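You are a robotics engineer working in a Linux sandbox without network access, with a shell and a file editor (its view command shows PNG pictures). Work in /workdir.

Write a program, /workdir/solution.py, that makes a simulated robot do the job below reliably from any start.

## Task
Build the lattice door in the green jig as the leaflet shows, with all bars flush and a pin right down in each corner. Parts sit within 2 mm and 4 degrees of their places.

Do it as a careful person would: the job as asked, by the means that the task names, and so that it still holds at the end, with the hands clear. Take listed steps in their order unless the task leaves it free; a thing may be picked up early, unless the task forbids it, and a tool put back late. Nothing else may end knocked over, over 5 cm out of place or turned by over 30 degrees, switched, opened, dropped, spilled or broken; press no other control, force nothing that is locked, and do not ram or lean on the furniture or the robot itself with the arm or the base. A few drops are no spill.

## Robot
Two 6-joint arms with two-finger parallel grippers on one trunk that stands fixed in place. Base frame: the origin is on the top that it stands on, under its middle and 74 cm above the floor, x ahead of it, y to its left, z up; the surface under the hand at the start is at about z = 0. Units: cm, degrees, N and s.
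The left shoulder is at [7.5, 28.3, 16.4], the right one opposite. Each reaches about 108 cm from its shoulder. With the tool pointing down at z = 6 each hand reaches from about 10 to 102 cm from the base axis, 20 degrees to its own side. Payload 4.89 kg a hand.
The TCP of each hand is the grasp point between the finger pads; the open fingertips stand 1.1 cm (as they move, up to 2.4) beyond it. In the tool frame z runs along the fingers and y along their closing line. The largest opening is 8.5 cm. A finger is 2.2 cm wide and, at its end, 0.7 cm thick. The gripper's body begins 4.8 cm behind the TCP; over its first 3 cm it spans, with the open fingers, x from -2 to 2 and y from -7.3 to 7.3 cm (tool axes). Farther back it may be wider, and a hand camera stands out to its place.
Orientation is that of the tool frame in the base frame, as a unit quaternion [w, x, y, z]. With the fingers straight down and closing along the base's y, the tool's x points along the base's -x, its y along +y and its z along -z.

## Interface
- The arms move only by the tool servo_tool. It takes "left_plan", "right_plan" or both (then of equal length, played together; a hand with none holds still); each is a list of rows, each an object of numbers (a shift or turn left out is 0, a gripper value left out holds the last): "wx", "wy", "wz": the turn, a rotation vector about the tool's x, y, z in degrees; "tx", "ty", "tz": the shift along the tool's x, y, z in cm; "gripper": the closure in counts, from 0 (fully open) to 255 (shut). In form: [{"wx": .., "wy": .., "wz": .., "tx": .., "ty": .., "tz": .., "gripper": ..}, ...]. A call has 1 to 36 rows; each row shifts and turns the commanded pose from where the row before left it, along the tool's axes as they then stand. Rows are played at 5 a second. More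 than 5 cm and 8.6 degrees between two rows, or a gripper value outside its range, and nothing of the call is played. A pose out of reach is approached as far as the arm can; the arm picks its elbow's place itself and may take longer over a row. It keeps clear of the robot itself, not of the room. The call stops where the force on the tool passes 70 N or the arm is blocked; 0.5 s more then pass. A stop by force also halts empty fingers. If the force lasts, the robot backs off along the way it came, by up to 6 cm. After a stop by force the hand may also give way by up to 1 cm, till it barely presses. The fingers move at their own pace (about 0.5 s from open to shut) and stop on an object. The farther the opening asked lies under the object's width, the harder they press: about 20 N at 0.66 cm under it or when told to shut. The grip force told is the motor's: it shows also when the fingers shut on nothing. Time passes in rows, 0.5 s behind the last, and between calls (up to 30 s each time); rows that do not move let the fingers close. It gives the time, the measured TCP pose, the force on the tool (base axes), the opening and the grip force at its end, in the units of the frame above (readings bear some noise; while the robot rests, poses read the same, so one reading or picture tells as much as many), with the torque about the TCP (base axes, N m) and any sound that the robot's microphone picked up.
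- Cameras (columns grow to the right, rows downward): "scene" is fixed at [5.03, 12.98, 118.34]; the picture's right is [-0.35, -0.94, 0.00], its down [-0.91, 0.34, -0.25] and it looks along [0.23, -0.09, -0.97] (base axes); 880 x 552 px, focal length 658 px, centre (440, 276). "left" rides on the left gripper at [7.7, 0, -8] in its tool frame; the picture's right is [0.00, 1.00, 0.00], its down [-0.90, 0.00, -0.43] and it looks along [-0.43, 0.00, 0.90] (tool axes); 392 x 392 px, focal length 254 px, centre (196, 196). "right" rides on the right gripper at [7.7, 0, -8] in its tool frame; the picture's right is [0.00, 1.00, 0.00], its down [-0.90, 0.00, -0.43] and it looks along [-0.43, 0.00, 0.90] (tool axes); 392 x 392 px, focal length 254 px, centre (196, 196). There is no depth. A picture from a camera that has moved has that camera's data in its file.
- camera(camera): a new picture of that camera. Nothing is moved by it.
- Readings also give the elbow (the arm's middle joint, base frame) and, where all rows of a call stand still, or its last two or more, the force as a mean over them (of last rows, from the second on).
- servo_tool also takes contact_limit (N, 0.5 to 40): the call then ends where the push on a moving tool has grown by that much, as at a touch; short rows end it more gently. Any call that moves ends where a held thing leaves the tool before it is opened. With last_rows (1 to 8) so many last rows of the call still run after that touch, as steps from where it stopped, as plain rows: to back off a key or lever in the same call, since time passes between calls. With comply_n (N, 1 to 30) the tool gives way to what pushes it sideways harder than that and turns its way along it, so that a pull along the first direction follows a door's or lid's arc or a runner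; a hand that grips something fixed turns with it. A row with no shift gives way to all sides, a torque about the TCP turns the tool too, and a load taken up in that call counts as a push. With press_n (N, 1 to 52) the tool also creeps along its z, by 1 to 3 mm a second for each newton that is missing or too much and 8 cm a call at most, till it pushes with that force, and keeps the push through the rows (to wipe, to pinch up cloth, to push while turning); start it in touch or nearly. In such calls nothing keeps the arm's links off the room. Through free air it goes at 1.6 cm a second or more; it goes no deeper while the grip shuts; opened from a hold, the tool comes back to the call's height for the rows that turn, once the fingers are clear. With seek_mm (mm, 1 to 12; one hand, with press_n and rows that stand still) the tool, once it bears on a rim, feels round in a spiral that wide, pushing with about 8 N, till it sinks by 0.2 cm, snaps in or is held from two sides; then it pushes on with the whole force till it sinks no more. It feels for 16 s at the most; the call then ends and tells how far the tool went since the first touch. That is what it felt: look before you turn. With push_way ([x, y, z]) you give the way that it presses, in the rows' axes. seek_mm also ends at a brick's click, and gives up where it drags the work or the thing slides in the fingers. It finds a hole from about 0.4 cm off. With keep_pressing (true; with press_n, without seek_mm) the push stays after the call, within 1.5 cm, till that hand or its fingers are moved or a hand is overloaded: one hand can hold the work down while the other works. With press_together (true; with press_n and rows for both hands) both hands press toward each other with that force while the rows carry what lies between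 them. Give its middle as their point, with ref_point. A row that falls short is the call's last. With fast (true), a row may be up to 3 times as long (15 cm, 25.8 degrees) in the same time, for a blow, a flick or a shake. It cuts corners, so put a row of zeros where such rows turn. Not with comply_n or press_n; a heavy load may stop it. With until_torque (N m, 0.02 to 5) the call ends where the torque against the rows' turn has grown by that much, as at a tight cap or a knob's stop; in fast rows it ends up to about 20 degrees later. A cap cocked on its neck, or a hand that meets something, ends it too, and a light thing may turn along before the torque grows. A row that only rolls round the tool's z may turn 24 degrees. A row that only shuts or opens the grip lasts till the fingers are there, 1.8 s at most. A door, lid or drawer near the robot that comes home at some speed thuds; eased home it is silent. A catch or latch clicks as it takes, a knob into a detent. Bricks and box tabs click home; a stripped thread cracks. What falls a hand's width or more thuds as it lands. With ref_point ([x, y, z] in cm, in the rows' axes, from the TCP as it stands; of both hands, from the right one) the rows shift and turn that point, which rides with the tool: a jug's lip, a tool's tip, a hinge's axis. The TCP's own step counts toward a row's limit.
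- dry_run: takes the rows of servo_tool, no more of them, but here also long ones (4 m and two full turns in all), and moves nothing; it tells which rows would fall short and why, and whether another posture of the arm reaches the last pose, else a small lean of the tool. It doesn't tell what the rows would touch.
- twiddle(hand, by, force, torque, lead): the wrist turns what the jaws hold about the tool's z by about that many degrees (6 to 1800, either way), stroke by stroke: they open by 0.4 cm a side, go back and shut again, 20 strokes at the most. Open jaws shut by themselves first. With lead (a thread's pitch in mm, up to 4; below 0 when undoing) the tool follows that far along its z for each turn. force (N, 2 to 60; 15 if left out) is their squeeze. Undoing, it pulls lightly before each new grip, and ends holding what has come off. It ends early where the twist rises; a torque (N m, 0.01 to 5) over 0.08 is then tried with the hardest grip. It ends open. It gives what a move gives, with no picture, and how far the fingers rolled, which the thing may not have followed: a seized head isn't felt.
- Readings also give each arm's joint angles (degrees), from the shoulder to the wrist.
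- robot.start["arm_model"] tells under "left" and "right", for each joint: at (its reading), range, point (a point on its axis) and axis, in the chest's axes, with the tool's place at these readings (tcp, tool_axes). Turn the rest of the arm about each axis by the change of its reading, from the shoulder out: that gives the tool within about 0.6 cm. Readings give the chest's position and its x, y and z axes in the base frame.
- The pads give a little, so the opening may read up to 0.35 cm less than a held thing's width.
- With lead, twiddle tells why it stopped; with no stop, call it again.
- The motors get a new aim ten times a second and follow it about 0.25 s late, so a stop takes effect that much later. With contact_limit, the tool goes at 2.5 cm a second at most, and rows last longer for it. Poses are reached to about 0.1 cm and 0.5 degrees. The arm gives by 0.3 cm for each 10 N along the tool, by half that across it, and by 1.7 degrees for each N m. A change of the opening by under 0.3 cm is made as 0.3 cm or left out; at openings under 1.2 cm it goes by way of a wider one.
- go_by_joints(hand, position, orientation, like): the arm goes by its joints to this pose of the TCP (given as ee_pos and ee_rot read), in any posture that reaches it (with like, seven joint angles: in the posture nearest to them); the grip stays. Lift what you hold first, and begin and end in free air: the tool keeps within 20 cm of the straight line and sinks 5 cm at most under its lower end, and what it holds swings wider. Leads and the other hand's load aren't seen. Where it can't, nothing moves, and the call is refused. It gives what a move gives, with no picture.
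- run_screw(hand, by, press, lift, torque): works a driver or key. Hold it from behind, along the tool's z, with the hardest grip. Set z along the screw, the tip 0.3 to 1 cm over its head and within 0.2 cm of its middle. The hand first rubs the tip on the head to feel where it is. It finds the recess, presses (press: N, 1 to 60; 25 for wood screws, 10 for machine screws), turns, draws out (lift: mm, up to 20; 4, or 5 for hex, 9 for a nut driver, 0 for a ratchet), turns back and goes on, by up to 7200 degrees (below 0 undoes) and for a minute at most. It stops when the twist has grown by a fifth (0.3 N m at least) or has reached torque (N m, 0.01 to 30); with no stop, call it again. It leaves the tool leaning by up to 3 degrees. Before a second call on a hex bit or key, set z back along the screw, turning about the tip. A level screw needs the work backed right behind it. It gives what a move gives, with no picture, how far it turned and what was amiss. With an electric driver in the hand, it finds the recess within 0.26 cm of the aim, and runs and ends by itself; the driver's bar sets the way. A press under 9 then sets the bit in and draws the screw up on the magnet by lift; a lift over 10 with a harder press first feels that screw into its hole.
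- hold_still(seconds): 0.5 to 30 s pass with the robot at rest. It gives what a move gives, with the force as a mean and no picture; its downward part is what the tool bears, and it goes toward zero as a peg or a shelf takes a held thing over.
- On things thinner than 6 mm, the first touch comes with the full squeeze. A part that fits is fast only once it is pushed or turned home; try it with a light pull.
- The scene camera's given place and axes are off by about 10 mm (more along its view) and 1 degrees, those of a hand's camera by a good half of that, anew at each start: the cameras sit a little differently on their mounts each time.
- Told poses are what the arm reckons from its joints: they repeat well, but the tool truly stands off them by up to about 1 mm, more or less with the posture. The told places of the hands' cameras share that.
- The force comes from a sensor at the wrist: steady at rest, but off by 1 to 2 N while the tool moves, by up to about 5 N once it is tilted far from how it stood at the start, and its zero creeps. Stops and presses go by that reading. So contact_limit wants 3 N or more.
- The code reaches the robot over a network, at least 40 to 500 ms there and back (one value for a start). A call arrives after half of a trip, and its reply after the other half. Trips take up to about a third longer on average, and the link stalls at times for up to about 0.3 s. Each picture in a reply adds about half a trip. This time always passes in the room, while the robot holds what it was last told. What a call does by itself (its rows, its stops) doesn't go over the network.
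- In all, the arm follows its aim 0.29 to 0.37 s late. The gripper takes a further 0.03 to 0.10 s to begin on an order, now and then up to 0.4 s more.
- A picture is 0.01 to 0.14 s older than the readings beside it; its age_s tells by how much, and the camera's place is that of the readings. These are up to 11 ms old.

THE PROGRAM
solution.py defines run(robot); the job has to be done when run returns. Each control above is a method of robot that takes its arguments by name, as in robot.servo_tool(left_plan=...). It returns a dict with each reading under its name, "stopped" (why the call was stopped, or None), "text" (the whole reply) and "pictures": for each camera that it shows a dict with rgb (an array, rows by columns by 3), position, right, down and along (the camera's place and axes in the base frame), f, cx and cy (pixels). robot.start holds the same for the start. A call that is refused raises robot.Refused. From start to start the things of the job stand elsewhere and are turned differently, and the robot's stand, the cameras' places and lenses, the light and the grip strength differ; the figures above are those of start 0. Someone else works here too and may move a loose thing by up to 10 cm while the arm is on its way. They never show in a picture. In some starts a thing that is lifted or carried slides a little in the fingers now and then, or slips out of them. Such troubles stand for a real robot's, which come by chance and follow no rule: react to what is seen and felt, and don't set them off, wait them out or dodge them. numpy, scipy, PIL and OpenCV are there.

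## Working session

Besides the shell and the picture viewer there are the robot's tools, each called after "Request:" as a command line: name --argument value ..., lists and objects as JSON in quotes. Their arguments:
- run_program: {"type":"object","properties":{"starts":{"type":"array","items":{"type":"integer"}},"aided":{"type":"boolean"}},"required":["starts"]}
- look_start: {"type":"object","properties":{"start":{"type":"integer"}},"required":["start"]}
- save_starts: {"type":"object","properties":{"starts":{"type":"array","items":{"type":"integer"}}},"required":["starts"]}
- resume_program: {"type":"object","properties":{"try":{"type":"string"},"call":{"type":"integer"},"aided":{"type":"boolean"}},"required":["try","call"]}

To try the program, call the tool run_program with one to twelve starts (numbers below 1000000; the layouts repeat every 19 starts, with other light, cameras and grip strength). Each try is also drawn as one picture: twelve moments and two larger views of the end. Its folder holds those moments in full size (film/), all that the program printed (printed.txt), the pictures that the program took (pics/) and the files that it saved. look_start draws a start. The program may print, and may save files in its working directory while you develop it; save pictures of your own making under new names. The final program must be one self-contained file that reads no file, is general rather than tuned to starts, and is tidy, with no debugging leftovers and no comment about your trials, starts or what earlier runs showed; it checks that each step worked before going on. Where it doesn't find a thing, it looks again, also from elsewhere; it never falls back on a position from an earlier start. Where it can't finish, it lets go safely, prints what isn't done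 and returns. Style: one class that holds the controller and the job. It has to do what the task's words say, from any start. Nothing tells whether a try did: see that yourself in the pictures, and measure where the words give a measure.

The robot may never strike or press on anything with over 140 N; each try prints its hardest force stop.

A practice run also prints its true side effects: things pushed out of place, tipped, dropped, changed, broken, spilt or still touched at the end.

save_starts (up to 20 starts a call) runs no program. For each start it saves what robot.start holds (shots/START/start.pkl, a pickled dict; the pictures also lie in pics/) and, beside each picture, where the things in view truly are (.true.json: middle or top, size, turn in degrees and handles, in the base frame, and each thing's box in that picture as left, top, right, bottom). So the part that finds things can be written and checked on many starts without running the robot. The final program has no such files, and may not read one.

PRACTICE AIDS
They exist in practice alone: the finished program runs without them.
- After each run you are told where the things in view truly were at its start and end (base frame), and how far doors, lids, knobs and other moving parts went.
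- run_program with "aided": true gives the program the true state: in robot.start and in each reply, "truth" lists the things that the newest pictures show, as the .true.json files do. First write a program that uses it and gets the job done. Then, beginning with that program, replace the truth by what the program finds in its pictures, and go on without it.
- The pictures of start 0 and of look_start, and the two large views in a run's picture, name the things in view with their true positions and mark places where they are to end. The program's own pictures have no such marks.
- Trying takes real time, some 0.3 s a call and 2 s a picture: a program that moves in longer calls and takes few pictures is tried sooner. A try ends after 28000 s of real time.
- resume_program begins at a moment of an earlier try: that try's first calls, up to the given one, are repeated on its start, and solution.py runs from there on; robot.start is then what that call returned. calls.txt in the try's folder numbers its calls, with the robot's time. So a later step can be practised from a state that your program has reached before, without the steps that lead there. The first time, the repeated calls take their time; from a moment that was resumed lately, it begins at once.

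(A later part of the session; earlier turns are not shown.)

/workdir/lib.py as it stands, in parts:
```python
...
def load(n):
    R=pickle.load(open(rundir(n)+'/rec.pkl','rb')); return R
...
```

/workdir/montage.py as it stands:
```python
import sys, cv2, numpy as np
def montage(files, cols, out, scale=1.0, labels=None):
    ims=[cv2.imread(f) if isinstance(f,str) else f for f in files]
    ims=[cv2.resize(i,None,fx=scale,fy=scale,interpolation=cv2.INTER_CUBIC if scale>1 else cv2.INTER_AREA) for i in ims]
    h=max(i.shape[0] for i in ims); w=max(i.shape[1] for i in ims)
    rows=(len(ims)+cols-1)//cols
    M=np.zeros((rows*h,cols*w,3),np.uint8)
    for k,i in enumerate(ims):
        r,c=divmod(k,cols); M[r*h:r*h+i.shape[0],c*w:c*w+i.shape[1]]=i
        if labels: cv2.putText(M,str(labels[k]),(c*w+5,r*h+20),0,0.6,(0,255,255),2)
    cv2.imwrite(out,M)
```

Request:
run_program --starts '[32,33,34,35,36,37,38,39,40,41,42,43]'

```text
start 32: the program ran to its end; ended at 691 s after 304 calls; force stops 0; side effects: none; picture: runs/025_start32/film.png
truly, at the start (base frame, cm): long frame stile middle [30.4, 7.8, 0.9], turned 4.0 degrees; short frame rail middle [41.7, -36.6, 0.9], turned -1.0 degrees; long frame stile middle [41.0, 14.4, 0.9], turned 1.0 degrees; short frame rail middle [41.6, -43.2, 0.9], turned 6.0 degrees; long lattice bar middle [34.2, 18.6, 0.6], turned -1.0 degrees; long lattice bar middle [37.0, 22.5, 0.6], turned 0.0 degrees; long lattice bar middle [37.4, 31.2, 0.6], turned -167.0 degrees; short lattice bar middle [42.4, -48.6, 0.6], turned 1.0 degrees; short lattice bar middle [44.6, -52.5, 0.6], turned -5.0 degrees; short lattice bar middle [39.9, -65.5, 0.6], turned -96.0 degrees; short lattice bar middle [51.5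, -5.4, 0.6], turned 100.0 degrees; corner pin middle [24.0, -44.2, 2.0], turned -90.0 degrees; corner pin middle [24.0, -47.8, 2.0], turned -90.0 degrees; corner pin middle [26.5, -52.7, 1.6], turned -114.0 degrees
truly, at the end (base frame, cm): long frame stile middle [26.3, -15.0, 2.1], turned 90.0 degrees; short frame rail middle [35.0, -1.3, 2.1], turned 0.0 degrees; long frame stile middle [43.7, -15.0, 2.1], turned -90.0 degrees; short frame rail middle [35.0, -28.7, 2.1], turned 180.0 degrees; long lattice bar middle [31.3, -15.0, 2.4], turned -90.0 degrees; long lattice bar middle [35.0, -15.1, 2.4], turned -90.0 degrees; long lattice bar middle [38.8, -15.0, 2.4], turned 90.0 degrees; short lattice bar middle [35.1, -19.5, 2.4], turned 0.0 degrees; short lattice bar middle [35.1, -6.7, 2.4], turned 0.0 degrees; short lattice bar middle [35.1, -10.7, 2.4], turned 0.0 degrees; short lattice bar middle [35.0, -23.5, 2.4], turned 0.0 degrees; corner pin middle [26.3, -28.7, 2.8], turned -45.0 degrees
The door is built.

start 33: the program ran to its end; ended at 738 s after 319 calls; force stops 0; side effects: none; picture: runs/025_start33/film.png
truly, at the start (base frame, cm): long frame stile middle [35.3, 37.0, 0.9], turned -179.0 degrees; short frame rail middle [16.9, -7.9, 0.9], turned 79.0 degrees; long frame stile middle [46.5, 11.0, 0.9], turned 4.0 degrees; short frame rail middle [38.5, -39.7, 0.9], turned 148.0 degrees; long lattice bar middle [32.6, 18.9, 0.6], turned -1.0 degrees; long lattice bar middle [30.1, 22.3, 0.6], turned 1.0 degrees; long lattice bar middle [43.3, 27.0, 0.6], turned -4.0 degrees; short lattice bar middle [45.1, -50.2, 0.6], turned -11.0 degrees; short lattice bar middle [34.7, -62.5, 0.6], turned -91.0 degrees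; short lattice bar middle [41.8, -64.2, 0.6], turned -71.0 degrees; short lattice bar middle [52.2, -15.3, 0.6], turned -76.0 degrees; corner pin middle [17.6, -27.4, 1.6], turned 19.0 degrees; corner pin middle [24.0, -44.2, 2.0], turned -90.0 degrees; corner pin middle [17.3, -43.3, 1.6], turned -168.0 degrees; leaflet middle [69.2, -15.9, 13.3], turned -92.0 degrees
truly, at the end (base frame, cm): long frame stile middle [43.7, -15.0, 2.1], turned -90.0 degrees; short frame rail middle [35.0, -28.7, 2.1], turned -180.0 degrees; long frame stile middle [26.3, -15.0, 2.1], turned 90.0 degrees; short frame rail middle [35.0, -1.3, 2.1], turned 0.0 degrees; long lattice bar middle [38.8, -15.0, 2.4], turned -90.0 degrees; long lattice bar middle [31.2, -15.0, 2.4], turned -90.0 degrees; long lattice bar middle [35.0, -15.0, 2.4], turned -90.0 degrees; short lattice bar middle [35.1, -6.6, 2.4], turned 0.0 degrees; short lattice bar middle [35.0, -23.4, 2.4], turned 0.0 degrees; short lattice bar middle [35.0, -10.6, 2.4], turned 0.0 degrees; short lattice bar middle [35.0, -19.4, 2.4], turned 0.0 degrees; corner pin middle [26.3, -28.7, 2.8], turned 9.0 degrees; corner pin middle [43.7, -1.3, 2.8], turned -12.0 degrees; corner pin middle [26.3, -1.3, 2.8], turned 14.0 degrees; corner pin middle [43.7, -28.7, 2.8], turned -135.0 degrees
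The door is built.

start 34: the program ran to its end; ended at 572 s after 290 calls; force stops 0; side effects: none; picture: runs/025_start34/film.png
truly, at the start (base frame, cm): long frame stile middle [34.6, 21.8, 0.9], turned -5.0 degrees; short frame rail middle [45.6, -23.0, 0.9], turned -1.0 degrees; long frame stile middle [38.8, 29.5, 0.9], turned 1.0 degrees; short frame rail middle [39.2, -29.3, 0.9], turned 0.0 degrees; long lattice bar middle [37.0, 33.2, 0.6], turned 0.0 degrees; long lattice bar middle [39.8, 38.1, 0.6], turned -7.0 degrees; long lattice bar middle [35.0, 49.7, 0.6], turned -179.0 degrees; short lattice bar middle [40.5, -34.2, 0.6], turned -1.0 degrees; short lattice bar middle [36.9, -38.7, 0.6], turned 2.0 degrees; short lattice bar middle [34.0, -43.9, 0.6], turned -5.0 degrees; short lattice bar middle [52.1, 2.3, 0.6], turned -97.0 degrees; leaflet middle [66.8, 2.2, 13.3], turned -95.0 degrees
truly, at the end (base frame, cm): long frame stile middle [26.3, 0.0, 2.1], turned 90.0 degrees; short frame rail middle [35.0, 13.7, 2.1], turned 0.0 degrees; long frame stile middle [43.7, 0.0, 2.1], turned -90.0 degrees; short frame rail middle [35.0, -13.7, 2.1], turned 180.0 degrees; long lattice bar middle [35.0, 0.0, 2.4], turned -90.0 degrees; long lattice bar middle [31.2, 0.0, 2.4], turned -90.0 degrees; long lattice bar middle [38.8, 0.0, 2.4], turned 90.0 degrees; short lattice bar middle [35.0, -4.4, 2.4], turned 0.0 degrees; short lattice bar middle [35.0, -8.4, 2.4], turned 0.0 degrees; short lattice bar middle [35.0, 4.4, 2.4], turned 0.0 degrees; short lattice bar middle [35.1, 8.4, 2.4], turned 180.0 degrees; corner pin middle [43.7, -13.7, 2.8], turned -165.0 degrees
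The door is built.

start 35: the program ran to its end; ended at 1524 s after 748 calls; force stops 0; side effects: none; picture: runs/025_start35/film.png
truly, at the start (base frame, cm): long frame stile middle [30.2, 22.8, 0.9], turned -3.0 degrees; short frame rail middle [55.1, -31.2, 0.9], turned -75.0 degrees; long frame stile middle [37.0, 28.0, 0.9], turned 0.0 degrees; short frame rail middle [36.5, -22.3, 0.9], turned -2.0 degrees; long lattice bar middle [42.1, 34.1, 0.6], turned 180.0 degrees; long lattice bar middle [37.0, 37.5, 0.6], turned 0.0 degrees; long lattice bar middle [33.5, 50.2, 0.6], turned -51.0 degrees; short lattice bar middle [36.8, -30.7, 0.6], turned 2.0 degrees; short lattice bar middle [41.4, -36.0, 0.6], turned -3.0 degrees; short lattice bar middle [45.1, -51.7, 0.6], turned -91.0 degrees; short lattice bar middle [53.0, 0.3, 0.6], turned 80.0 degrees; corner pin middle [21.3, -24.0, 1.3], turned 100.0 degrees; corner pin middle [24.0, -29.2, 2.0], turned -90.0 degrees; corner pin middle [24.0, -32.8, 2.0], turned -90.0 degrees; leaflet middle [70.6, 5.5, 13.3], turned -92.0 degrees
truly, at the end (base frame, cm): long frame stile middle [43.7, 0.0, 2.1], turned -90.0 degrees; short frame rail middle [35.0, -13.7, 2.1], turned -180.0 degrees; long frame stile middle [26.3, 0.0, 2.1], turned 90.0 degrees; short frame rail middle [35.0, 13.7, 2.1], turned 0.0 degrees; long lattice bar middle [35.0, 0.0, 2.4], turned 90.0 degrees; long lattice bar middle [38.8, 0.0, 2.4], turned -90.0 degrees; long lattice bar middle [31.2, 0.0, 2.4], turned -90.0 degrees; short lattice bar middle [35.0, 8.4, 2.4], turned 0.0 degrees; short lattice bar middle [35.0, -8.4, 2.4], turned 0.0 degrees; short lattice bar middle [35.0, -4.4, 2.4],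 turned 0.0 degrees; short lattice bar middle [35.0, 4.4, 2.4], turned 0.0 degrees; corner pin middle [26.3, 13.7, 2.8], turned 165.0 degrees
The door is built.

start 36: the program ran to its end; ended at 723 s after 313 calls; force stops 0; side effects: none; picture: runs/025_start36/film.png
truly, at the start (base frame, cm): long frame stile middle [33.8, 22.8, 0.9], turned 1.0 degrees; short frame rail middle [46.5, -20.7, 0.9], turned -172.0 degrees; long frame stile middle [29.6, 28.9, 0.9], turned 0.0 degrees; short frame rail middle [36.6, -28.3, 0.9], turned 6.0 degrees; long lattice bar middle [39.1, 33.5, 0.6], turned 0.0 degrees; long lattice bar middle [38.9, 37.5, 0.6], turned 1.0 degrees; long lattice bar middle [40.8, 42.7, 0.6], turned -9.0 degrees; short lattice bar middle [38.8, -33.4, 0.6], turned 3.0 degrees; short lattice bar middle [41.7, -39.6, 0.6], turned 21.0 degrees; short lattice bar middle [33.9, -48.7, 0.6], turned 169.0 degrees; short lattice bar middle [50.3, 9.6, 0.6], turned -85.0 degrees; corner pin middle [33.1, -20.3, 1.6], turned 68.0 degrees; corner pin middle [24.0, -29.2, 2.0], turned -90.0 degrees; corner pin middle [24.0, -32.8, 2.0], turned -90.0 degrees; corner pin middle [18.0, -33.7, 1.6], turned -157.0 degrees; leaflet middle [67.7, 11.4, 13.3], turned -84.0 degrees
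truly, at the end (base frame, cm): long frame stile middle [43.7, 0.0, 2.1], turned -90.0 degrees; short frame rail middle [35.0, -13.7, 2.1], turned -180.0 degrees; long frame stile middle [26.3, 0.0, 2.1], turned 90.0 degrees; short frame rail middle [35.0, 13.7, 2.1], turned 0.0 degrees; long lattice bar middle [35.0, 0.0, 2.4], turned -90.0 degrees; long lattice bar middle [31.2, 0.0, 2.4], turned -90.0 degrees; long lattice bar middle [38.8, 0.0, 2.4], turned -90.0 degrees; short lattice bar middle [35.0, 4.4, 2.4], turned 0.0 degrees; short lattice bar middle [35.1, -8.4, 2.4], turned 0.0 degrees; short lattice bar middle [35.0, -4.4, 2.4], turned 180.0 degrees; short lattice bar middle [35.0, 8.4, 2.4], turned 180.0 degrees; corner pin middle [43.7, -13.7, 2.8], turned 75.0 degrees; corner pin middle [43.7, 13.7, 2.8], turned -46.0 degrees; corner pin middle [26.3, 13.7, 2.8], turned -5.0 degrees; corner pin middle [26.3, -13.7, 2.8], turned -105.0 degrees
The door is built.

start 37: the program ran to its end; ended at 690 s after 296 calls; force stops 0; side effects: none; picture: runs/025_start37/film.png
truly, at the start (base frame, cm): long frame stile middle [26.8, 21.7, 0.9], turned 7.0 degrees; short frame rail middle [42.1, -21.4, 0.9], turned 178.0 degrees; long frame stile middle [36.6, 29.2, 0.9], turned -1.0 degrees; short frame rail middle [31.3, -52.2, 0.9], turned -178.0 degrees; long lattice bar middle [37.5, 33.4, 0.6], turned 0.0 degrees; long lattice bar middle [45.5, 37.7, 0.6], turned 177.0 degrees; long lattice bar middle [36.1, 49.8, 0.6], turned -145.0 degrees; short lattice bar middle [36.5, -28.6, 0.6], turned -25.0 degrees; short lattice bar middle [38.1, -37.7, 0.6], turned 4.0 degrees; short lattice bar middle [29.5, -43.4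, 0.6], turned 14.0 degrees; short lattice bar middle [49.9, 2.1, 0.6], turned -105.0 degrees; leaflet middle [67.6, 2.5, 13.3], turned -84.0 degrees
truly, at the end (base frame, cm): long frame stile middle [43.7, 0.0, 2.1], turned -90.0 degrees; short frame rail middle [35.0, 13.7, 2.1], turned 0.0 degrees; long frame stile middle [26.3, 0.0, 2.1], turned 90.0 degrees; short frame rail middle [35.0, -13.7, 2.1], turned 180.0 degrees; long lattice bar middle [35.0, 0.0, 2.4], turned -90.0 degrees; long lattice bar middle [31.2, 0.0, 2.4], turned 90.0 degrees; long lattice bar middle [38.8, 0.0, 2.4], turned 90.0 degrees; short lattice bar middle [35.1, 8.3, 2.4], turned 0.0 degrees; short lattice bar middle [35.0, -8.4, 2.4], turned 0.0 degrees; short lattice bar middle [35.0, -4.4, 2.4], turned 0.0 degrees; short lattice bar middle [35.0, 4.4, 2.4], turned -180.0 degrees
The door is built.

start 38: the program ran to its end; ended at 606 s after 283 calls; force stops 0; side effects: none; picture: runs/025_start38/film.png
truly, at the start (base frame, cm): long frame stile middle [28.6, 32.2, 0.9], turned 175.0 degrees; short frame rail middle [40.6, -14.2, 0.9], turned -22.0 degrees; long frame stile middle [37.0, 38.0, 0.9], turned 0.0 degrees; short frame rail middle [9.5, -22.0, 0.9], turned 107.0 degrees; long lattice bar middle [41.1, 43.2, 0.6], turned -174.0 degrees; long lattice bar middle [35.8, 48.1, 0.6], turned 2.0 degrees; long lattice bar middle [39.5, 55.0, 0.6], turned -16.0 degrees; short lattice bar middle [34.7, -21.8, 0.6], turned 1.0 degrees; short lattice bar middle [39.5, -26.2, 0.6], turned 6.0 degrees; short lattice bar middle [35.0, -39.6, 0.6], turned 104.0 degrees; short lattice bar middle [54.5, 6.6, 0.6], turned 101.0 degrees;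 corner pin middle [20.1, -33.5, 1.6], turned -59.0 degrees; leaflet middle [70.5, 15.0, 13.3], turned -90.0 degrees
truly, at the end (base frame, cm): long frame stile middle [43.7, 10.0, 2.1], turned -90.0 degrees; short frame rail middle [35.0, 23.7, 2.1], turned 0.0 degrees; long frame stile middle [26.3, 10.0, 2.1], turned 90.0 degrees; short frame rail middle [35.0, -3.7, 2.1], turned 180.0 degrees; long lattice bar middle [38.8, 10.0, 2.4], turned 90.0 degrees; long lattice bar middle [31.2, 10.0, 2.4], turned -90.0 degrees; long lattice bar middle [35.0, 10.0, 2.4], turned -90.0 degrees; short lattice bar middle [35.0, 18.4, 2.4], turned 0.0 degrees; short lattice bar middle [35.0, 1.6, 2.4], turned 0.0 degrees; short lattice bar middle [35.0, 5.6, 2.4], turned 180.0 degrees; short lattice bar middle [35.1, 14.4, 2.4], turned 180.0 degrees
The door is built.

start 39: the program ran to its end; ended at 659 s after 314 calls; force stops 0; side effects: none; picture: runs/025_start39/film.png
truly, at the start (base frame, cm): long frame stile middle [29.2, 31.6, 0.9], turned -4.0 degrees; short frame rail middle [13.4, -15.6, 0.9], turned 100.0 degrees; long frame stile middle [36.4, 38.5, 0.9], turned -3.0 degrees; short frame rail middle [45.2, -14.5, 0.9], turned -1.0 degrees; long lattice bar middle [40.4, 43.7, 0.6], turned -3.0 degrees; long lattice bar middle [32.5, 48.3, 0.6], turned 4.0 degrees; long lattice bar middle [20.3, 59.7, 0.6], turned 145.0 degrees; short lattice bar middle [43.2, -20.7, 0.6], turned -13.0 degrees; short lattice bar middle [41.5, -30.8, 0.6], turned -31.0 degrees; short lattice bar middle [38.3, -43.9, 0.6], turned 174.0 degrees; short lattice bar middle [51.7, 6.6, 0.6], turned -76.0 degrees; corner pin middle [30.0,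 -11.0, 1.6], turned 110.0 degrees; corner pin middle [24.0, -19.2, 2.0], turned -90.0 degrees; corner pin middle [24.0, -22.8, 2.0], turned -90.0 degrees; corner pin middle [28.1, -32.0, 1.6], turned 95.0 degrees; leaflet middle [69.1, 14.1, 13.3], turned -84.0 degrees
truly, at the end (base frame, cm): long frame stile middle [43.7, 10.0, 2.1], turned -90.0 degrees; short frame rail middle [35.0, -3.7, 2.1], turned 180.0 degrees; long frame stile middle [26.3, 10.0, 2.1], turned 90.0 degrees; short frame rail middle [35.0, 23.7, 2.1], turned 0.0 degrees; long lattice bar middle [38.8, 10.0, 2.4], turned -90.0 degrees; long lattice bar middle [35.0, 10.0, 2.4], turned -90.0 degrees; long lattice bar middle [31.2, 10.0, 2.4], turned -90.0 degrees; short lattice bar middle [35.0, 18.4, 2.4], turned 0.0 degrees; short lattice bar middle [35.0, 1.5, 2.4], turned 0.0 degrees; short lattice bar middle [35.0, 14.4, 2.4], turned 180.0 degrees; short lattice bar middle [35.0, 5.6, 2.4], turned 0.0 degrees; corner pin middle [43.7, -3.7, 2.8], turned 139.0 degrees
The door is built.

start 40: the program ran to its end; ended at 654 s after 328 calls; force stops 0; side effects: none; picture: runs/025_start40/film.png
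truly, at the start (base frame, cm): long frame stile middle [23.3, 21.0, 0.9], turned 11.0 degrees; short frame rail middle [8.8, 1.8, 0.9], turned -93.0 degrees; long frame stile middle [36.0, 29.1, 0.9], turned 0.0 degrees; short frame rail middle [32.8, -21.6, 0.9], turned -2.0 degrees; long lattice bar middle [25.3, 34.6, 0.6], turned 1.0 degrees; long lattice bar middle [27.5, 39.8, 0.6], turned -5.0 degrees; long lattice bar middle [31.5, 49.0, 0.6], turned 169.0 degrees; short lattice bar middle [31.7, -28.3, 0.6], turned 4.0 degrees; short lattice bar middle [45.4, -35.5, 0.6], turned 13.0 degrees; short lattice bar middle [33.7, -48.0, 0.6], turned 69.0 degrees; short lattice bar middle [48.7, -1.8, 0.6], turned -89.0 degrees; corner pin middle [19.0, -32.8, 2.0], turned -90.0 degrees; corner pin middle [33.7, -37.6, 1.6], turned -23.0 degrees; leaflet middle [63.4, 3.6, 13.3], turned -93.0 degrees
truly, at the end (base frame, cm): long frame stile middle [38.7, 0.0, 2.1], turned -90.0 degrees; short frame rail middle [30.0, 13.7, 2.1], turned 0.0 degrees; long frame stile middle [21.3, 0.0, 2.1], turned 90.0 degrees; short frame rail middle [30.0, -13.7, 2.1], turned 180.0 degrees; long lattice bar middle [26.2, 0.0, 2.4], turned -90.0 degrees; long lattice bar middle [33.8, 0.0, 2.4], turned -90.0 degrees; long lattice bar middle [30.0, 0.0, 2.4], turned 90.0 degrees; short lattice bar middle [29.9, 8.4, 2.4], turned 0.0 degrees; short lattice bar middle [30.0, -8.4, 2.4], turned 0.0 degrees; short lattice bar middle [30.0, 4.4, 2.4], turned 180.0 degrees; short lattice bar middle [30.0, -4.4, 2.4], turned 0.0 degrees; corner pin middle [38.7, -13.7, 2.8], turned 174.0 degrees; corner pin middle [21.3, -13.7, 2.8], turned 41.0 degrees
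The door is built.

start 41: the program ran to its end; ended at 643 s after 303 calls; force stops 0; side effects: none; picture: runs/025_start41/film.png
truly, at the start (base frame, cm): long frame stile middle [40.7, 21.3, 0.9], turned 4.0 degrees; short frame rail middle [42.5, -21.3, 0.9], turned 1.0 degrees; long frame stile middle [39.4, 27.4, 0.9], turned 0.0 degrees; short frame rail middle [50.9, -26.3, 0.9], turned 178.0 degrees; long lattice bar middle [33.3, 32.4, 0.6], turned 5.0 degrees; long lattice bar middle [28.1, 40.6, 0.6], turned 2.0 degrees; long lattice bar middle [40.7, 45.1, 0.6], turned 175.0 degrees; short lattice bar middle [48.1, -31.1, 0.6], turned 5.0 degrees; short lattice bar middle [47.2, -37.3, 0.6], turned -174.0 degrees; short lattice bar middle [33.7, -50.7, 0.6], turned 167.0 degrees; short lattice bar middle [51.7, -3.8, 0.6], turned -104.0 degrees; corner pin middle [9.1, -11.2, 1.6], turned -161.0 degrees; corner pin middle [24.0, -25.5, 2.0], turned -72.0 degrees; corner pin middle [15.9, -19.5, 1.6], turned -164.0 degrees; corner pin middle [24.3, -41.7, 1.6], turned 48.0 degrees; leaflet middle [69.6, 1.6, 13.3], turned -90.0 degrees
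truly, at the end (base frame, cm): long frame stile middle [43.7, 0.0, 2.1], turned -90.0 degrees; short frame rail middle [35.0, -13.7, 2.1], turned 180.0 degrees; long frame stile middle [26.3, 0.0, 2.1], turned 90.0 degrees; short frame rail middle [35.0, 13.7, 2.1], turned 0.0 degrees; long lattice bar middle [31.2, 0.0, 2.4], turned -90.0 degrees; long lattice bar middle [35.0, 0.0, 2.4], turned -90.0 degrees; long lattice bar middle [38.8, 0.0, 2.4], turned 90.0 degrees; short lattice bar middle [35.0, -8.4, 2.4], turned 0.0 degrees; short lattice bar middle [35.1, 8.4, 2.4], turned 180.0 degrees; short lattice bar middle [35.0, 4.4, 2.4], turned -180.0 degrees; short lattice bar middle [35.0, -4.4, 2.4], turned 0.0 degrees; corner pin middle [26.3, -13.7, 2.8], turned 177.0 degrees; corner pin middle [26.3, 13.7, 2.8], turned -16.0 degrees; corner pin middle [43.7, 13.7, 2.8], turned -146.0 degrees; corner pin middle [43.7, -13.7, 2.8], turned 108.0 degrees
The door is built.

start 42: the program ran to its end; ended at 588 s after 300 calls; force stops 0; side effects: none; picture: runs/025_start42/film.png
truly, at the start (base frame, cm): long frame stile middle [34.1, 7.1, 0.9], turned 177.0 degrees; short frame rail middle [40.7, -36.0, 0.9], turned 8.0 degrees; long frame stile middle [36.6, 12.2, 0.9], turned -1.0 degrees; short frame rail middle [40.0, -43.4, 0.9], turned 2.0 degrees; long lattice bar middle [44.7, 18.1, 0.6], turned -173.0 degrees; long lattice bar middle [31.8, 22.9, 0.6], turned 1.0 degrees; long lattice bar middle [25.6, 27.9, 0.6], turned 178.0 degrees; short lattice bar middle [41.1, -48.7, 0.6], turned 0.0 degrees; short lattice bar middle [38.7, -54.9, 0.6], turned -10.0 degrees; short lattice bar middle [50.6, -63.4, 0.6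], turned -6.0 degrees; short lattice bar middle [54.3, -10.7, 0.6], turned -113.0 degrees; leaflet middle [69.7, -3.0, 13.3], turned -91.0 degrees
truly, at the end (base frame, cm): long frame stile middle [43.7, -15.0, 2.1], turned -90.0 degrees; short frame rail middle [35.0, -28.7, 2.1], turned 180.0 degrees; long frame stile middle [26.3, -15.0, 2.1], turned 90.0 degrees; short frame rail middle [35.0, -1.3, 2.1], turned 0.0 degrees; long lattice bar middle [31.2, -15.0, 2.4], turned 90.0 degrees; long lattice bar middle [38.8, -15.0, 2.4], turned -90.0 degrees; long lattice bar middle [35.0, -15.0, 2.4], turned 90.0 degrees; short lattice bar middle [35.0, -10.6, 2.4], turned 0.0 degrees; short lattice bar middle [35.0, -23.4, 2.4], turned 0.0 degrees; short lattice bar middle [35.0, -19.4, 2.4], turned 0.0 degrees; short lattice bar middle [34.9, -6.6, 2.4], turned 180.0 degrees
The door is built.

start 43: the program ran to its end; ended at 595 s after 307 calls; force stops 0; side effects: none; picture: runs/025_start43/film.png
truly, at the start (base frame, cm): long frame stile middle [28.4, 9.1, 0.9], turned 6.0 degrees; short frame rail middle [45.2, -37.2, 0.9], turned 180.0 degrees; long frame stile middle [40.7, 35.1, 0.9], turned -178.0 degrees; short frame rail middle [41.5, -42.6, 0.9], turned -4.0 degrees; long lattice bar middle [38.6, 16.5, 0.6], turned -3.0 degrees; long lattice bar middle [37.0, 21.6, 0.6], turned -4.0 degrees; long lattice bar middle [28.7, 26.3, 0.6], turned 1.0 degrees; short lattice bar middle [36.5, -48.3, 0.6], turned 4.0 degrees; short lattice bar middle [39.0, -52.5, 0.6], turned 0.0 degrees; short lattice bar middle [36.5, -64.1, 0.6], turned -56.0 degrees; short lattice bar middle [50.5, -14.3, 0.6], turned -94.0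 degrees; leaflet middle [68.5, -10.8, 13.3], turned -83.0 degrees
truly, at the end (base frame, cm): long frame stile middle [43.7, -15.0, 2.1], turned -90.0 degrees; short frame rail middle [35.0, -28.7, 2.1], turned 180.0 degrees; long frame stile middle [26.3, -15.0, 2.1], turned 90.0 degrees; short frame rail middle [35.0, -1.3, 2.1], turned 0.0 degrees; long lattice bar middle [38.8, -15.0, 2.4], turned -90.0 degrees; long lattice bar middle [31.2, -15.0, 2.4], turned -90.0 degrees; long lattice bar middle [35.0, -15.0, 2.4], turned -90.0 degrees; short lattice bar middle [35.0, -6.6, 2.4], turned 0.0 degrees; short lattice bar middle [35.0, -10.6, 2.4], turned 0.0 degrees; short lattice bar middle [35.0, -19.4, 2.4], turned 0.0 degrees; short lattice bar middle [35.0, -23.4, 2.4], turned 180.0 degrees
The door is built.
```

```bash
cd /workdir && cat pm.py; for k in 32 33 34 35 36 37 38 39 40 41 42 43; do echo -n "$k: $(ls runs/025_start$k/pics/*.png | wc -l) "; done; echo; ls runs/025_start35/pics | tail -4; ls runs/025_start35/film; cat frompics.py
```

```text
import sys,glob,cv2,json
from montage import montage
d,a,b=sys.argv[1],int(sys.argv[2]),int(sys.argv[3]); cols=int(sys.argv[4]) if len(sys.argv)>4 else 7; sc=float(sys.argv[5]) if len(sys.argv)>5 else 0.55
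fs=[f for f in sorted(glob.glob('runs/%s/pics/*.png'%d)) if a<=int(f.split('/')[-1][:3])<=b and 'scene' not in f]
montage([cv2.imread(f) for f in fs],cols,'view/m.png',sc,[f.split('/')[-1][:5] for f in fs]); print(len(fs))
32: 77 33: 83 34: 77 35: 202 36: 84 37: 77 38: 77 39: 81 40: 85 41: 79 42: 77 43: 79 
797_right.json
797_right.png
802_right.json
802_right.png
00_0s.png
01_43s.png
02_97s.png
03_153s.png
04_227s.png
05_372s.png
06_515s.png
07_790s.png
08_925s.png
09_1088s.png
10_1349s.png
11_1524s.png
exec(open('/workdir/lib.py').read())
import json,os
def from_pics(run,st):
    d=rundir((run,st)); cache=d+'/frompics.pkl'
    if os.path.exists(cache): return pickle.load(open(cache,'rb'))
    shots=[]; cast={}
    for f in sorted(glob.glob(d+'/pics/*.png')):
        n,hand=os.path.basename(f)[:-4].split('_'); n=int(n)
        if n==0: continue
        j=json.load(open(f[:-3]+'json')); rgb=cv2.imread(f)[:,:,::-1].copy()
        axes=Rotation.from_matrix(np.transpose([j[k] for k in('right','down','along')])).as_matrix()
        tool=rigid(j['position'],axes)@inv(CAMERA_MOUNT)
        cast.setdefault(hand,colour_cast(rgb.astype(np.float32)))
        shots.append(dict(n=n,hand=hand,tool=tool,f=j['f'],opening=8.53,rgb=rgb,cast=cast[hand],truth=None))
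    R=dict(shots=shots,mount={},jig={},leaflet=frame(52,0))
    for hand in BASES:
        idx=[i for i,s in enumerate(shots) if s['hand']==hand][:6]
        sh=[mk(R,i,False,16) for i in idx]; rough=find_jig(sh[:1])
        R['jig'][hand]=fit(sh,JIG,rough,(3,3,0.001,0.03,0.03,3),coarse_to_fine(JIG,24),mount_spread=(1,)*6)
        R['mount'][hand]=inv(sh[0].tool)@sh[0].camera
    pickle.dump(R,open(cache,'wb')); return R
def at(R,n): return [i for i,s in enumerate(R['shots']) if s['n']==n][0]
```

View /workdir/runs/025_start35/film.png

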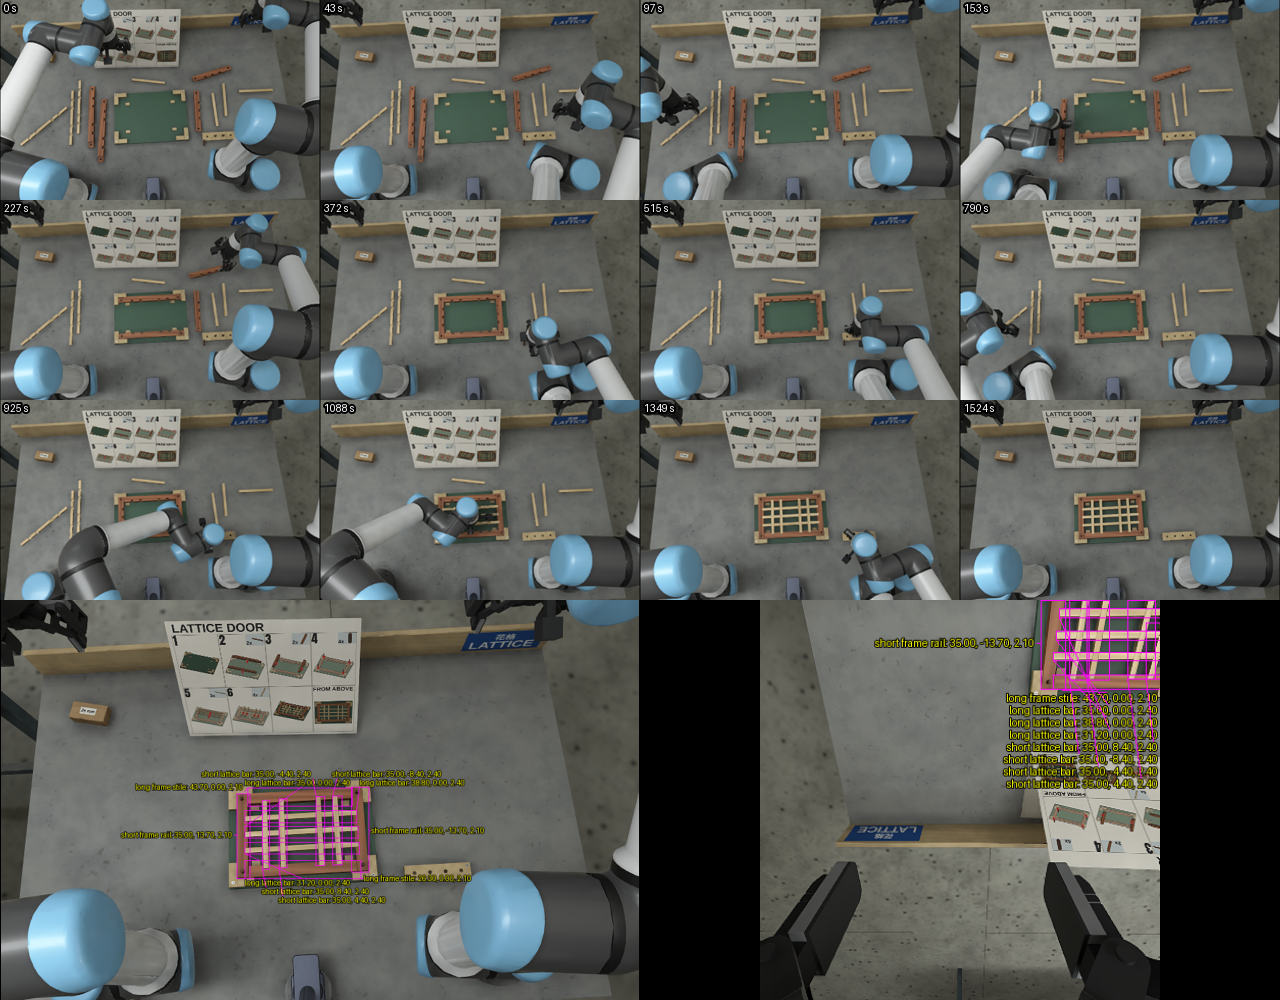

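```bash
cd /workdir && ls runs/025_start35/pics/*.png | sed 's/.*\///' | tr '\n' ' ' | sed 's/_right.png/r/g; s/_left.png/l/g'; python pm.py 025_start35 150 300 8 0.5
```

```text
000l 000r 000_scene.png 004r 006r 009r 011r 014r 016r 023r 025r 028r 030r 033r 036r 039r 043l 045l 048l 050l 053l 055l 062l 064l 067l 069l 072l 075l 080l 090l 093l 098l 109r 111r 117r 120r 122r 124r 127r 133r 142r 145r 149r 158r 162r 164r 169r 173r 177r 183r 186r 190r 196r 199r 203r 209r 212r 217r 223r 226r 230r 239r 247r 250r 254r 260r 269r 272r 276r 283r 290r 292r 294r 297r 300r 303r 305r 308r 311r 314l 317l 319l 321l 324l 327l 330l 333l 336l 341r 344r 346r 351r 354r 359r 366r 369r 371r 379r 382r 401r 405r 408r 410r 412r 414r 416r 418r 420r 422r 424r 426r 428r 432r 435r 438r 441r 444r 447l 449l 451l 453l 456l 460l 462l 465l 468l 471r 474r 476r 481r 485r 496r 501r 504r 526r 532r 535r 557l 560l 567l 577l 579l 581l 585l 593l 595l 599l 608l 611l 615l 623l 626l 632l 644r 646r 648r 652r 661r 663r 667r 674r 676r 681r 688r 690r 692r 694r 698r 707r 709r 711r 717r 720r 723r 726r 729r 733r 735r 737r 739r 742r 745r 747r 750r 753r 756l 758l 760l 762l 765l 768l 771l 774l 777l 782r 785r 788r 791r 793r 795r 797r 802r 32
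```

View /workdir/view/m.png

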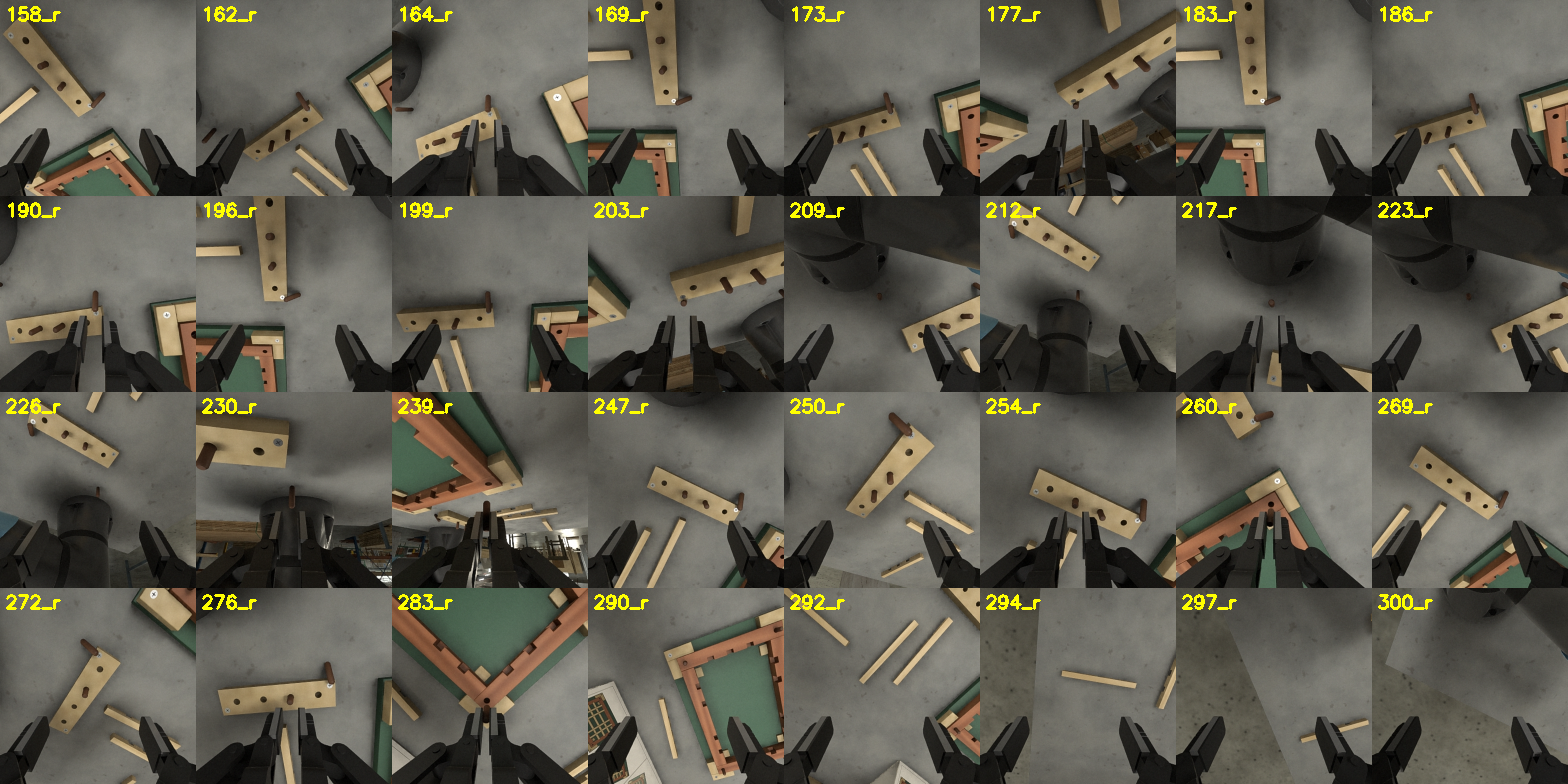

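```bash
cd /workdir && python pm.py 025_start35 337 570 9 0.45; cp view/m.png view/m1.png; python pm.py 025_start35 688 802 9 0.45; cp view/m.png view/m2.png
```

```text
52
39
```

View /workdir/view/m1.png

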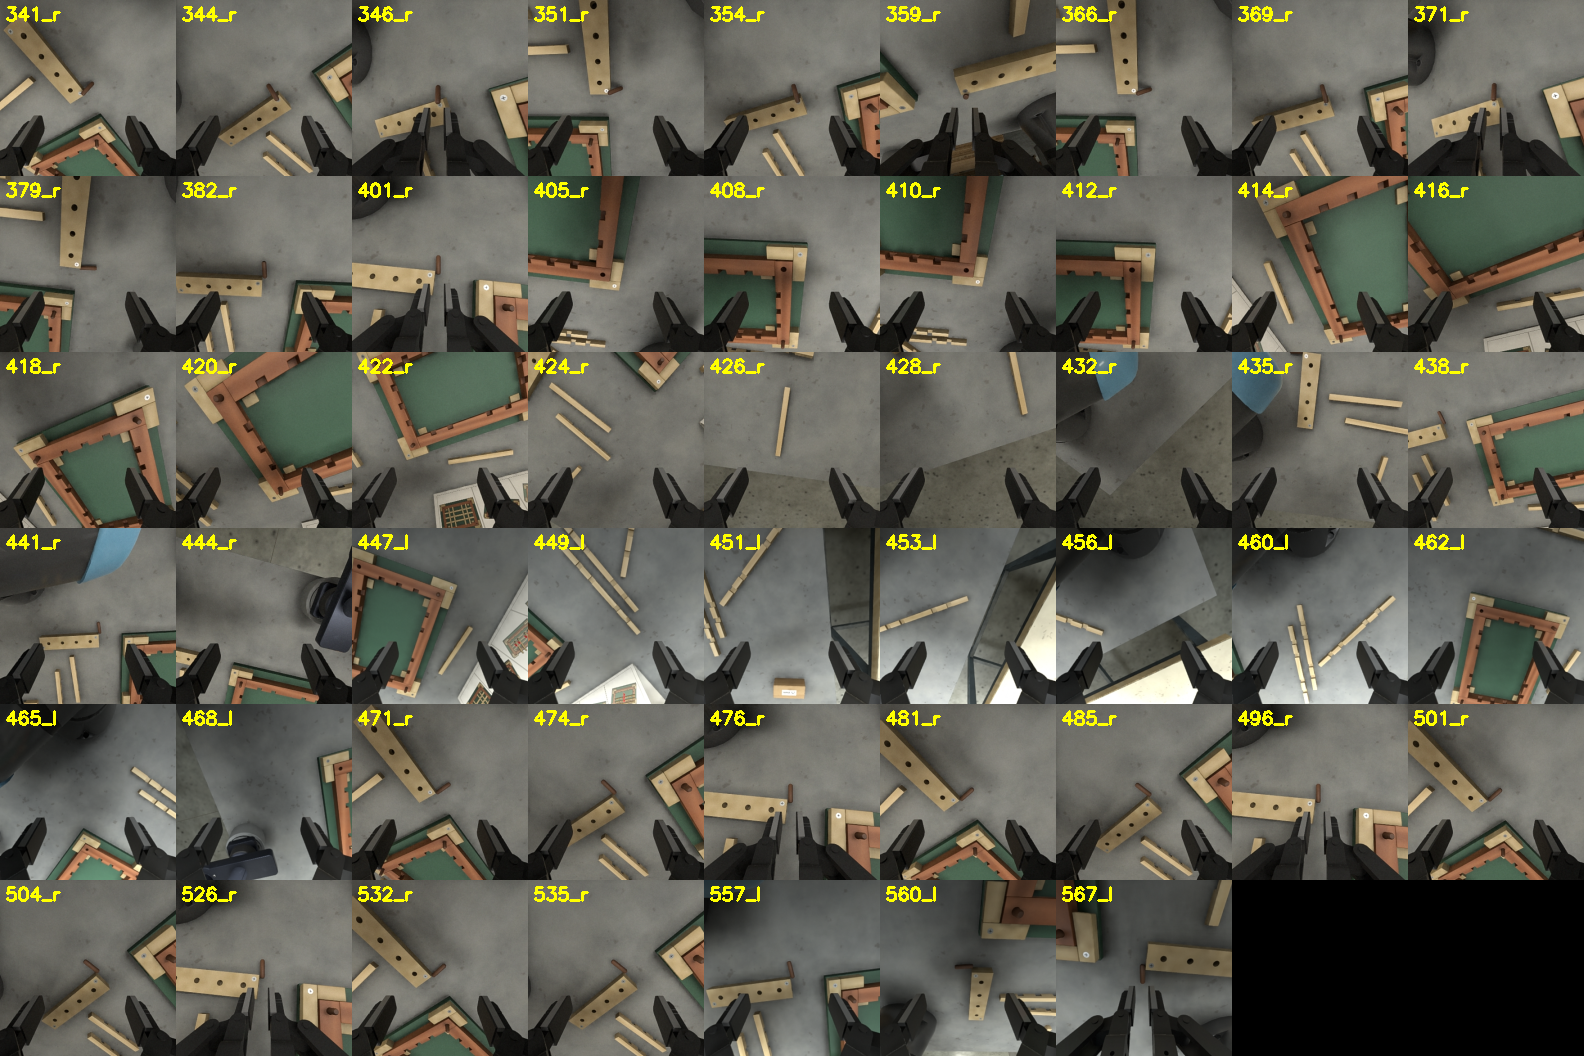

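View /workdir/view/m2.png

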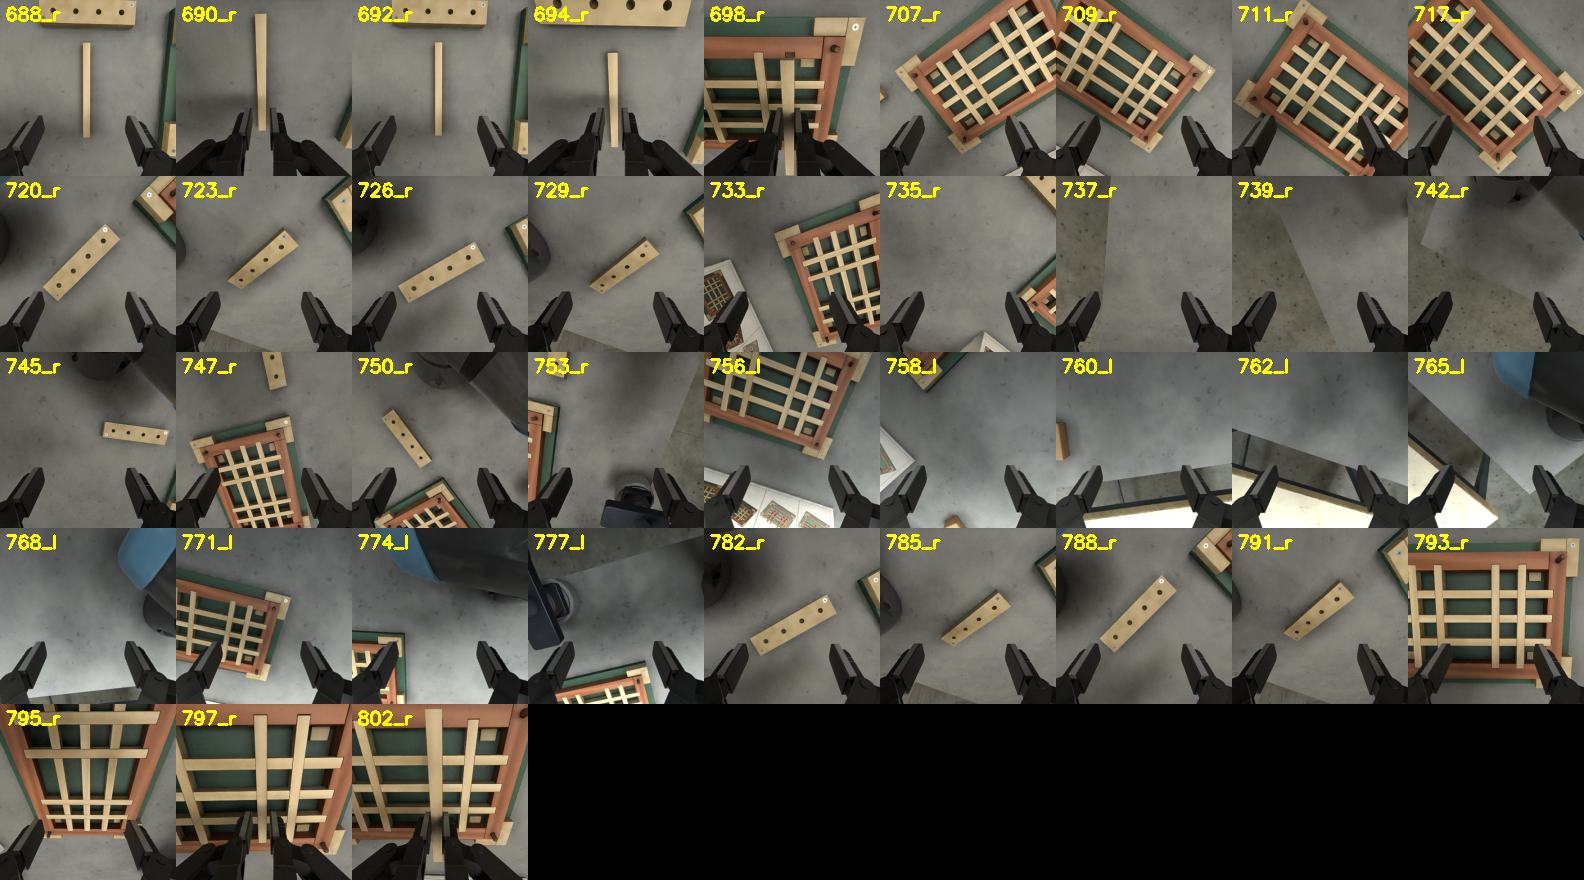

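```bash
cd /workdir && python - <<'EOF'
import cv2
from montage import montage
ns=['667_right','681_right','698_right','707_right','709_right','711_right','717_right','793_right','795_right','797_right','802_right','652_right']
montage([cv2.imread('runs/025_start35/pics/%s.png'%n) for n in ns],4,'view/m.png',1.0,ns)
EOF
python - <<'EOF'
import json,glob
f=sorted(glob.glob('/workdir/shots/*/pics/*scene.true.json'))[0]
for t in json.load(open(f)) if isinstance(json.load(open(f)),list) else json.load(open(f)).get('things',[]): print({k:v for k,v in t.items() if k!='box'})
EOF
```

```text
{'name': 'long frame stile', 'centre': [28.6, 32.2, 0.9], 'size': [30.0, 2.6, 1.8], 'yaw': 175.0, 'tilt': 0, 'foot_top_z': [0.0, 1.8]}
{'name': 'short frame rail', 'centre': [40.6, -14.2, 0.9], 'size': [20.0, 2.6, 1.8], 'yaw': -22.0, 'tilt': 0, 'foot_top_z': [0.0, 1.8]}
{'name': 'long frame stile', 'centre': [37.0, 38.0, 0.9], 'size': [30.0, 2.6, 1.8], 'yaw': 0.0, 'tilt': 0, 'foot_top_z': [0.0, 1.8]}
{'name': 'short frame rail', 'centre': [9.5, -22.0, 0.9], 'size': [20.0, 2.6, 1.8], 'yaw': 107.0, 'tilt': 0, 'foot_top_z': [0.0, 1.8]}
{'name': 'long lattice bar', 'centre': [41.1, 43.2, 0.6], 'size': [26.4, 1.2, 1.2], 'yaw': -174.0, 'tilt': 0, 'foot_top_z': [0.0, 1.2]}
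{'name': 'long lattice bar', 'centre': [35.8, 48.1, 0.6], 'size': [26.4, 1.2, 1.2], 'yaw': 2.0, 'tilt': 0, 'foot_top_z': [0.0, 1.2]}
{'name': 'long lattice bar', 'centre': [39.5, 55.0, 0.6], 'size': [26.4, 1.2, 1.2], 'yaw': -16.0, 'tilt': 0, 'foot_top_z': [0.0, 1.2]}
{'name': 'short lattice bar', 'centre': [34.7, -21.8, 0.6], 'size': [16.4, 1.2, 1.2], 'yaw': 1.0, 'tilt': 0, 'foot_top_z': [0.0, 1.2]}
{'name': 'short lattice bar', 'centre': [39.5, -26.2, 0.6], 'size': [16.4, 1.2, 1.2], 'yaw': 6.0, 'tilt': 0, 'foot_top_z': [0.0, 1.2]}
{'name': 'short lattice bar', 'centre': [35.0, -39.6, 0.6], 'size': [16.4, 1.2, 1.2], 'yaw': 104.0, 'tilt': 0, 'foot_top_z': [0.0, 1.2]}
{'name': 'short lattice bar', 'centre': [54.5, 6.6, 0.6], 'size': [16.4, 1.2, 1.2], 'yaw': 101.0, 'tilt': 0, 'foot_top_z': [0.0, 1.2]}
{'name': 'corner pin', 'centre': [24.0, -15.6, 2.0], 'size': [0.8, 0.8, 3.2], 'yaw': -90.0, 'tilt': 0, 'foot_top_z': [0.4, 3.6]}
{'name': 'corner pin', 'centre': [24.0, -19.2, 2.0], 'size': [0.8, 0.8, 3.2], 'yaw': -90.0, 'tilt': 0, 'foot_top_z': [0.4, 3.6]}
{'name': 'corner pin', 'centre': [26.3, -24.8, 1.6], 'size': [0.8, 0.8, 3.2], 'yaw': 102.0, 'tilt': 0, 'foot_top_z': [0.0, 3.2]}
{'name': 'corner pin', 'centre': [20.1, -33.5, 1.6], 'size': [0.8, 0.8, 3.2], 'yaw': -59.0, 'tilt': 0, 'foot_top_z': [0.0, 3.2]}
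{'name': 'leaflet', 'centre': [70.5, 15.0, 13.3], 'size': [42.0, 19.3, 26.5], 'yaw': -90.0, 'tilt': 0, 'foot_top_z': [0.0, 26.5]}
```

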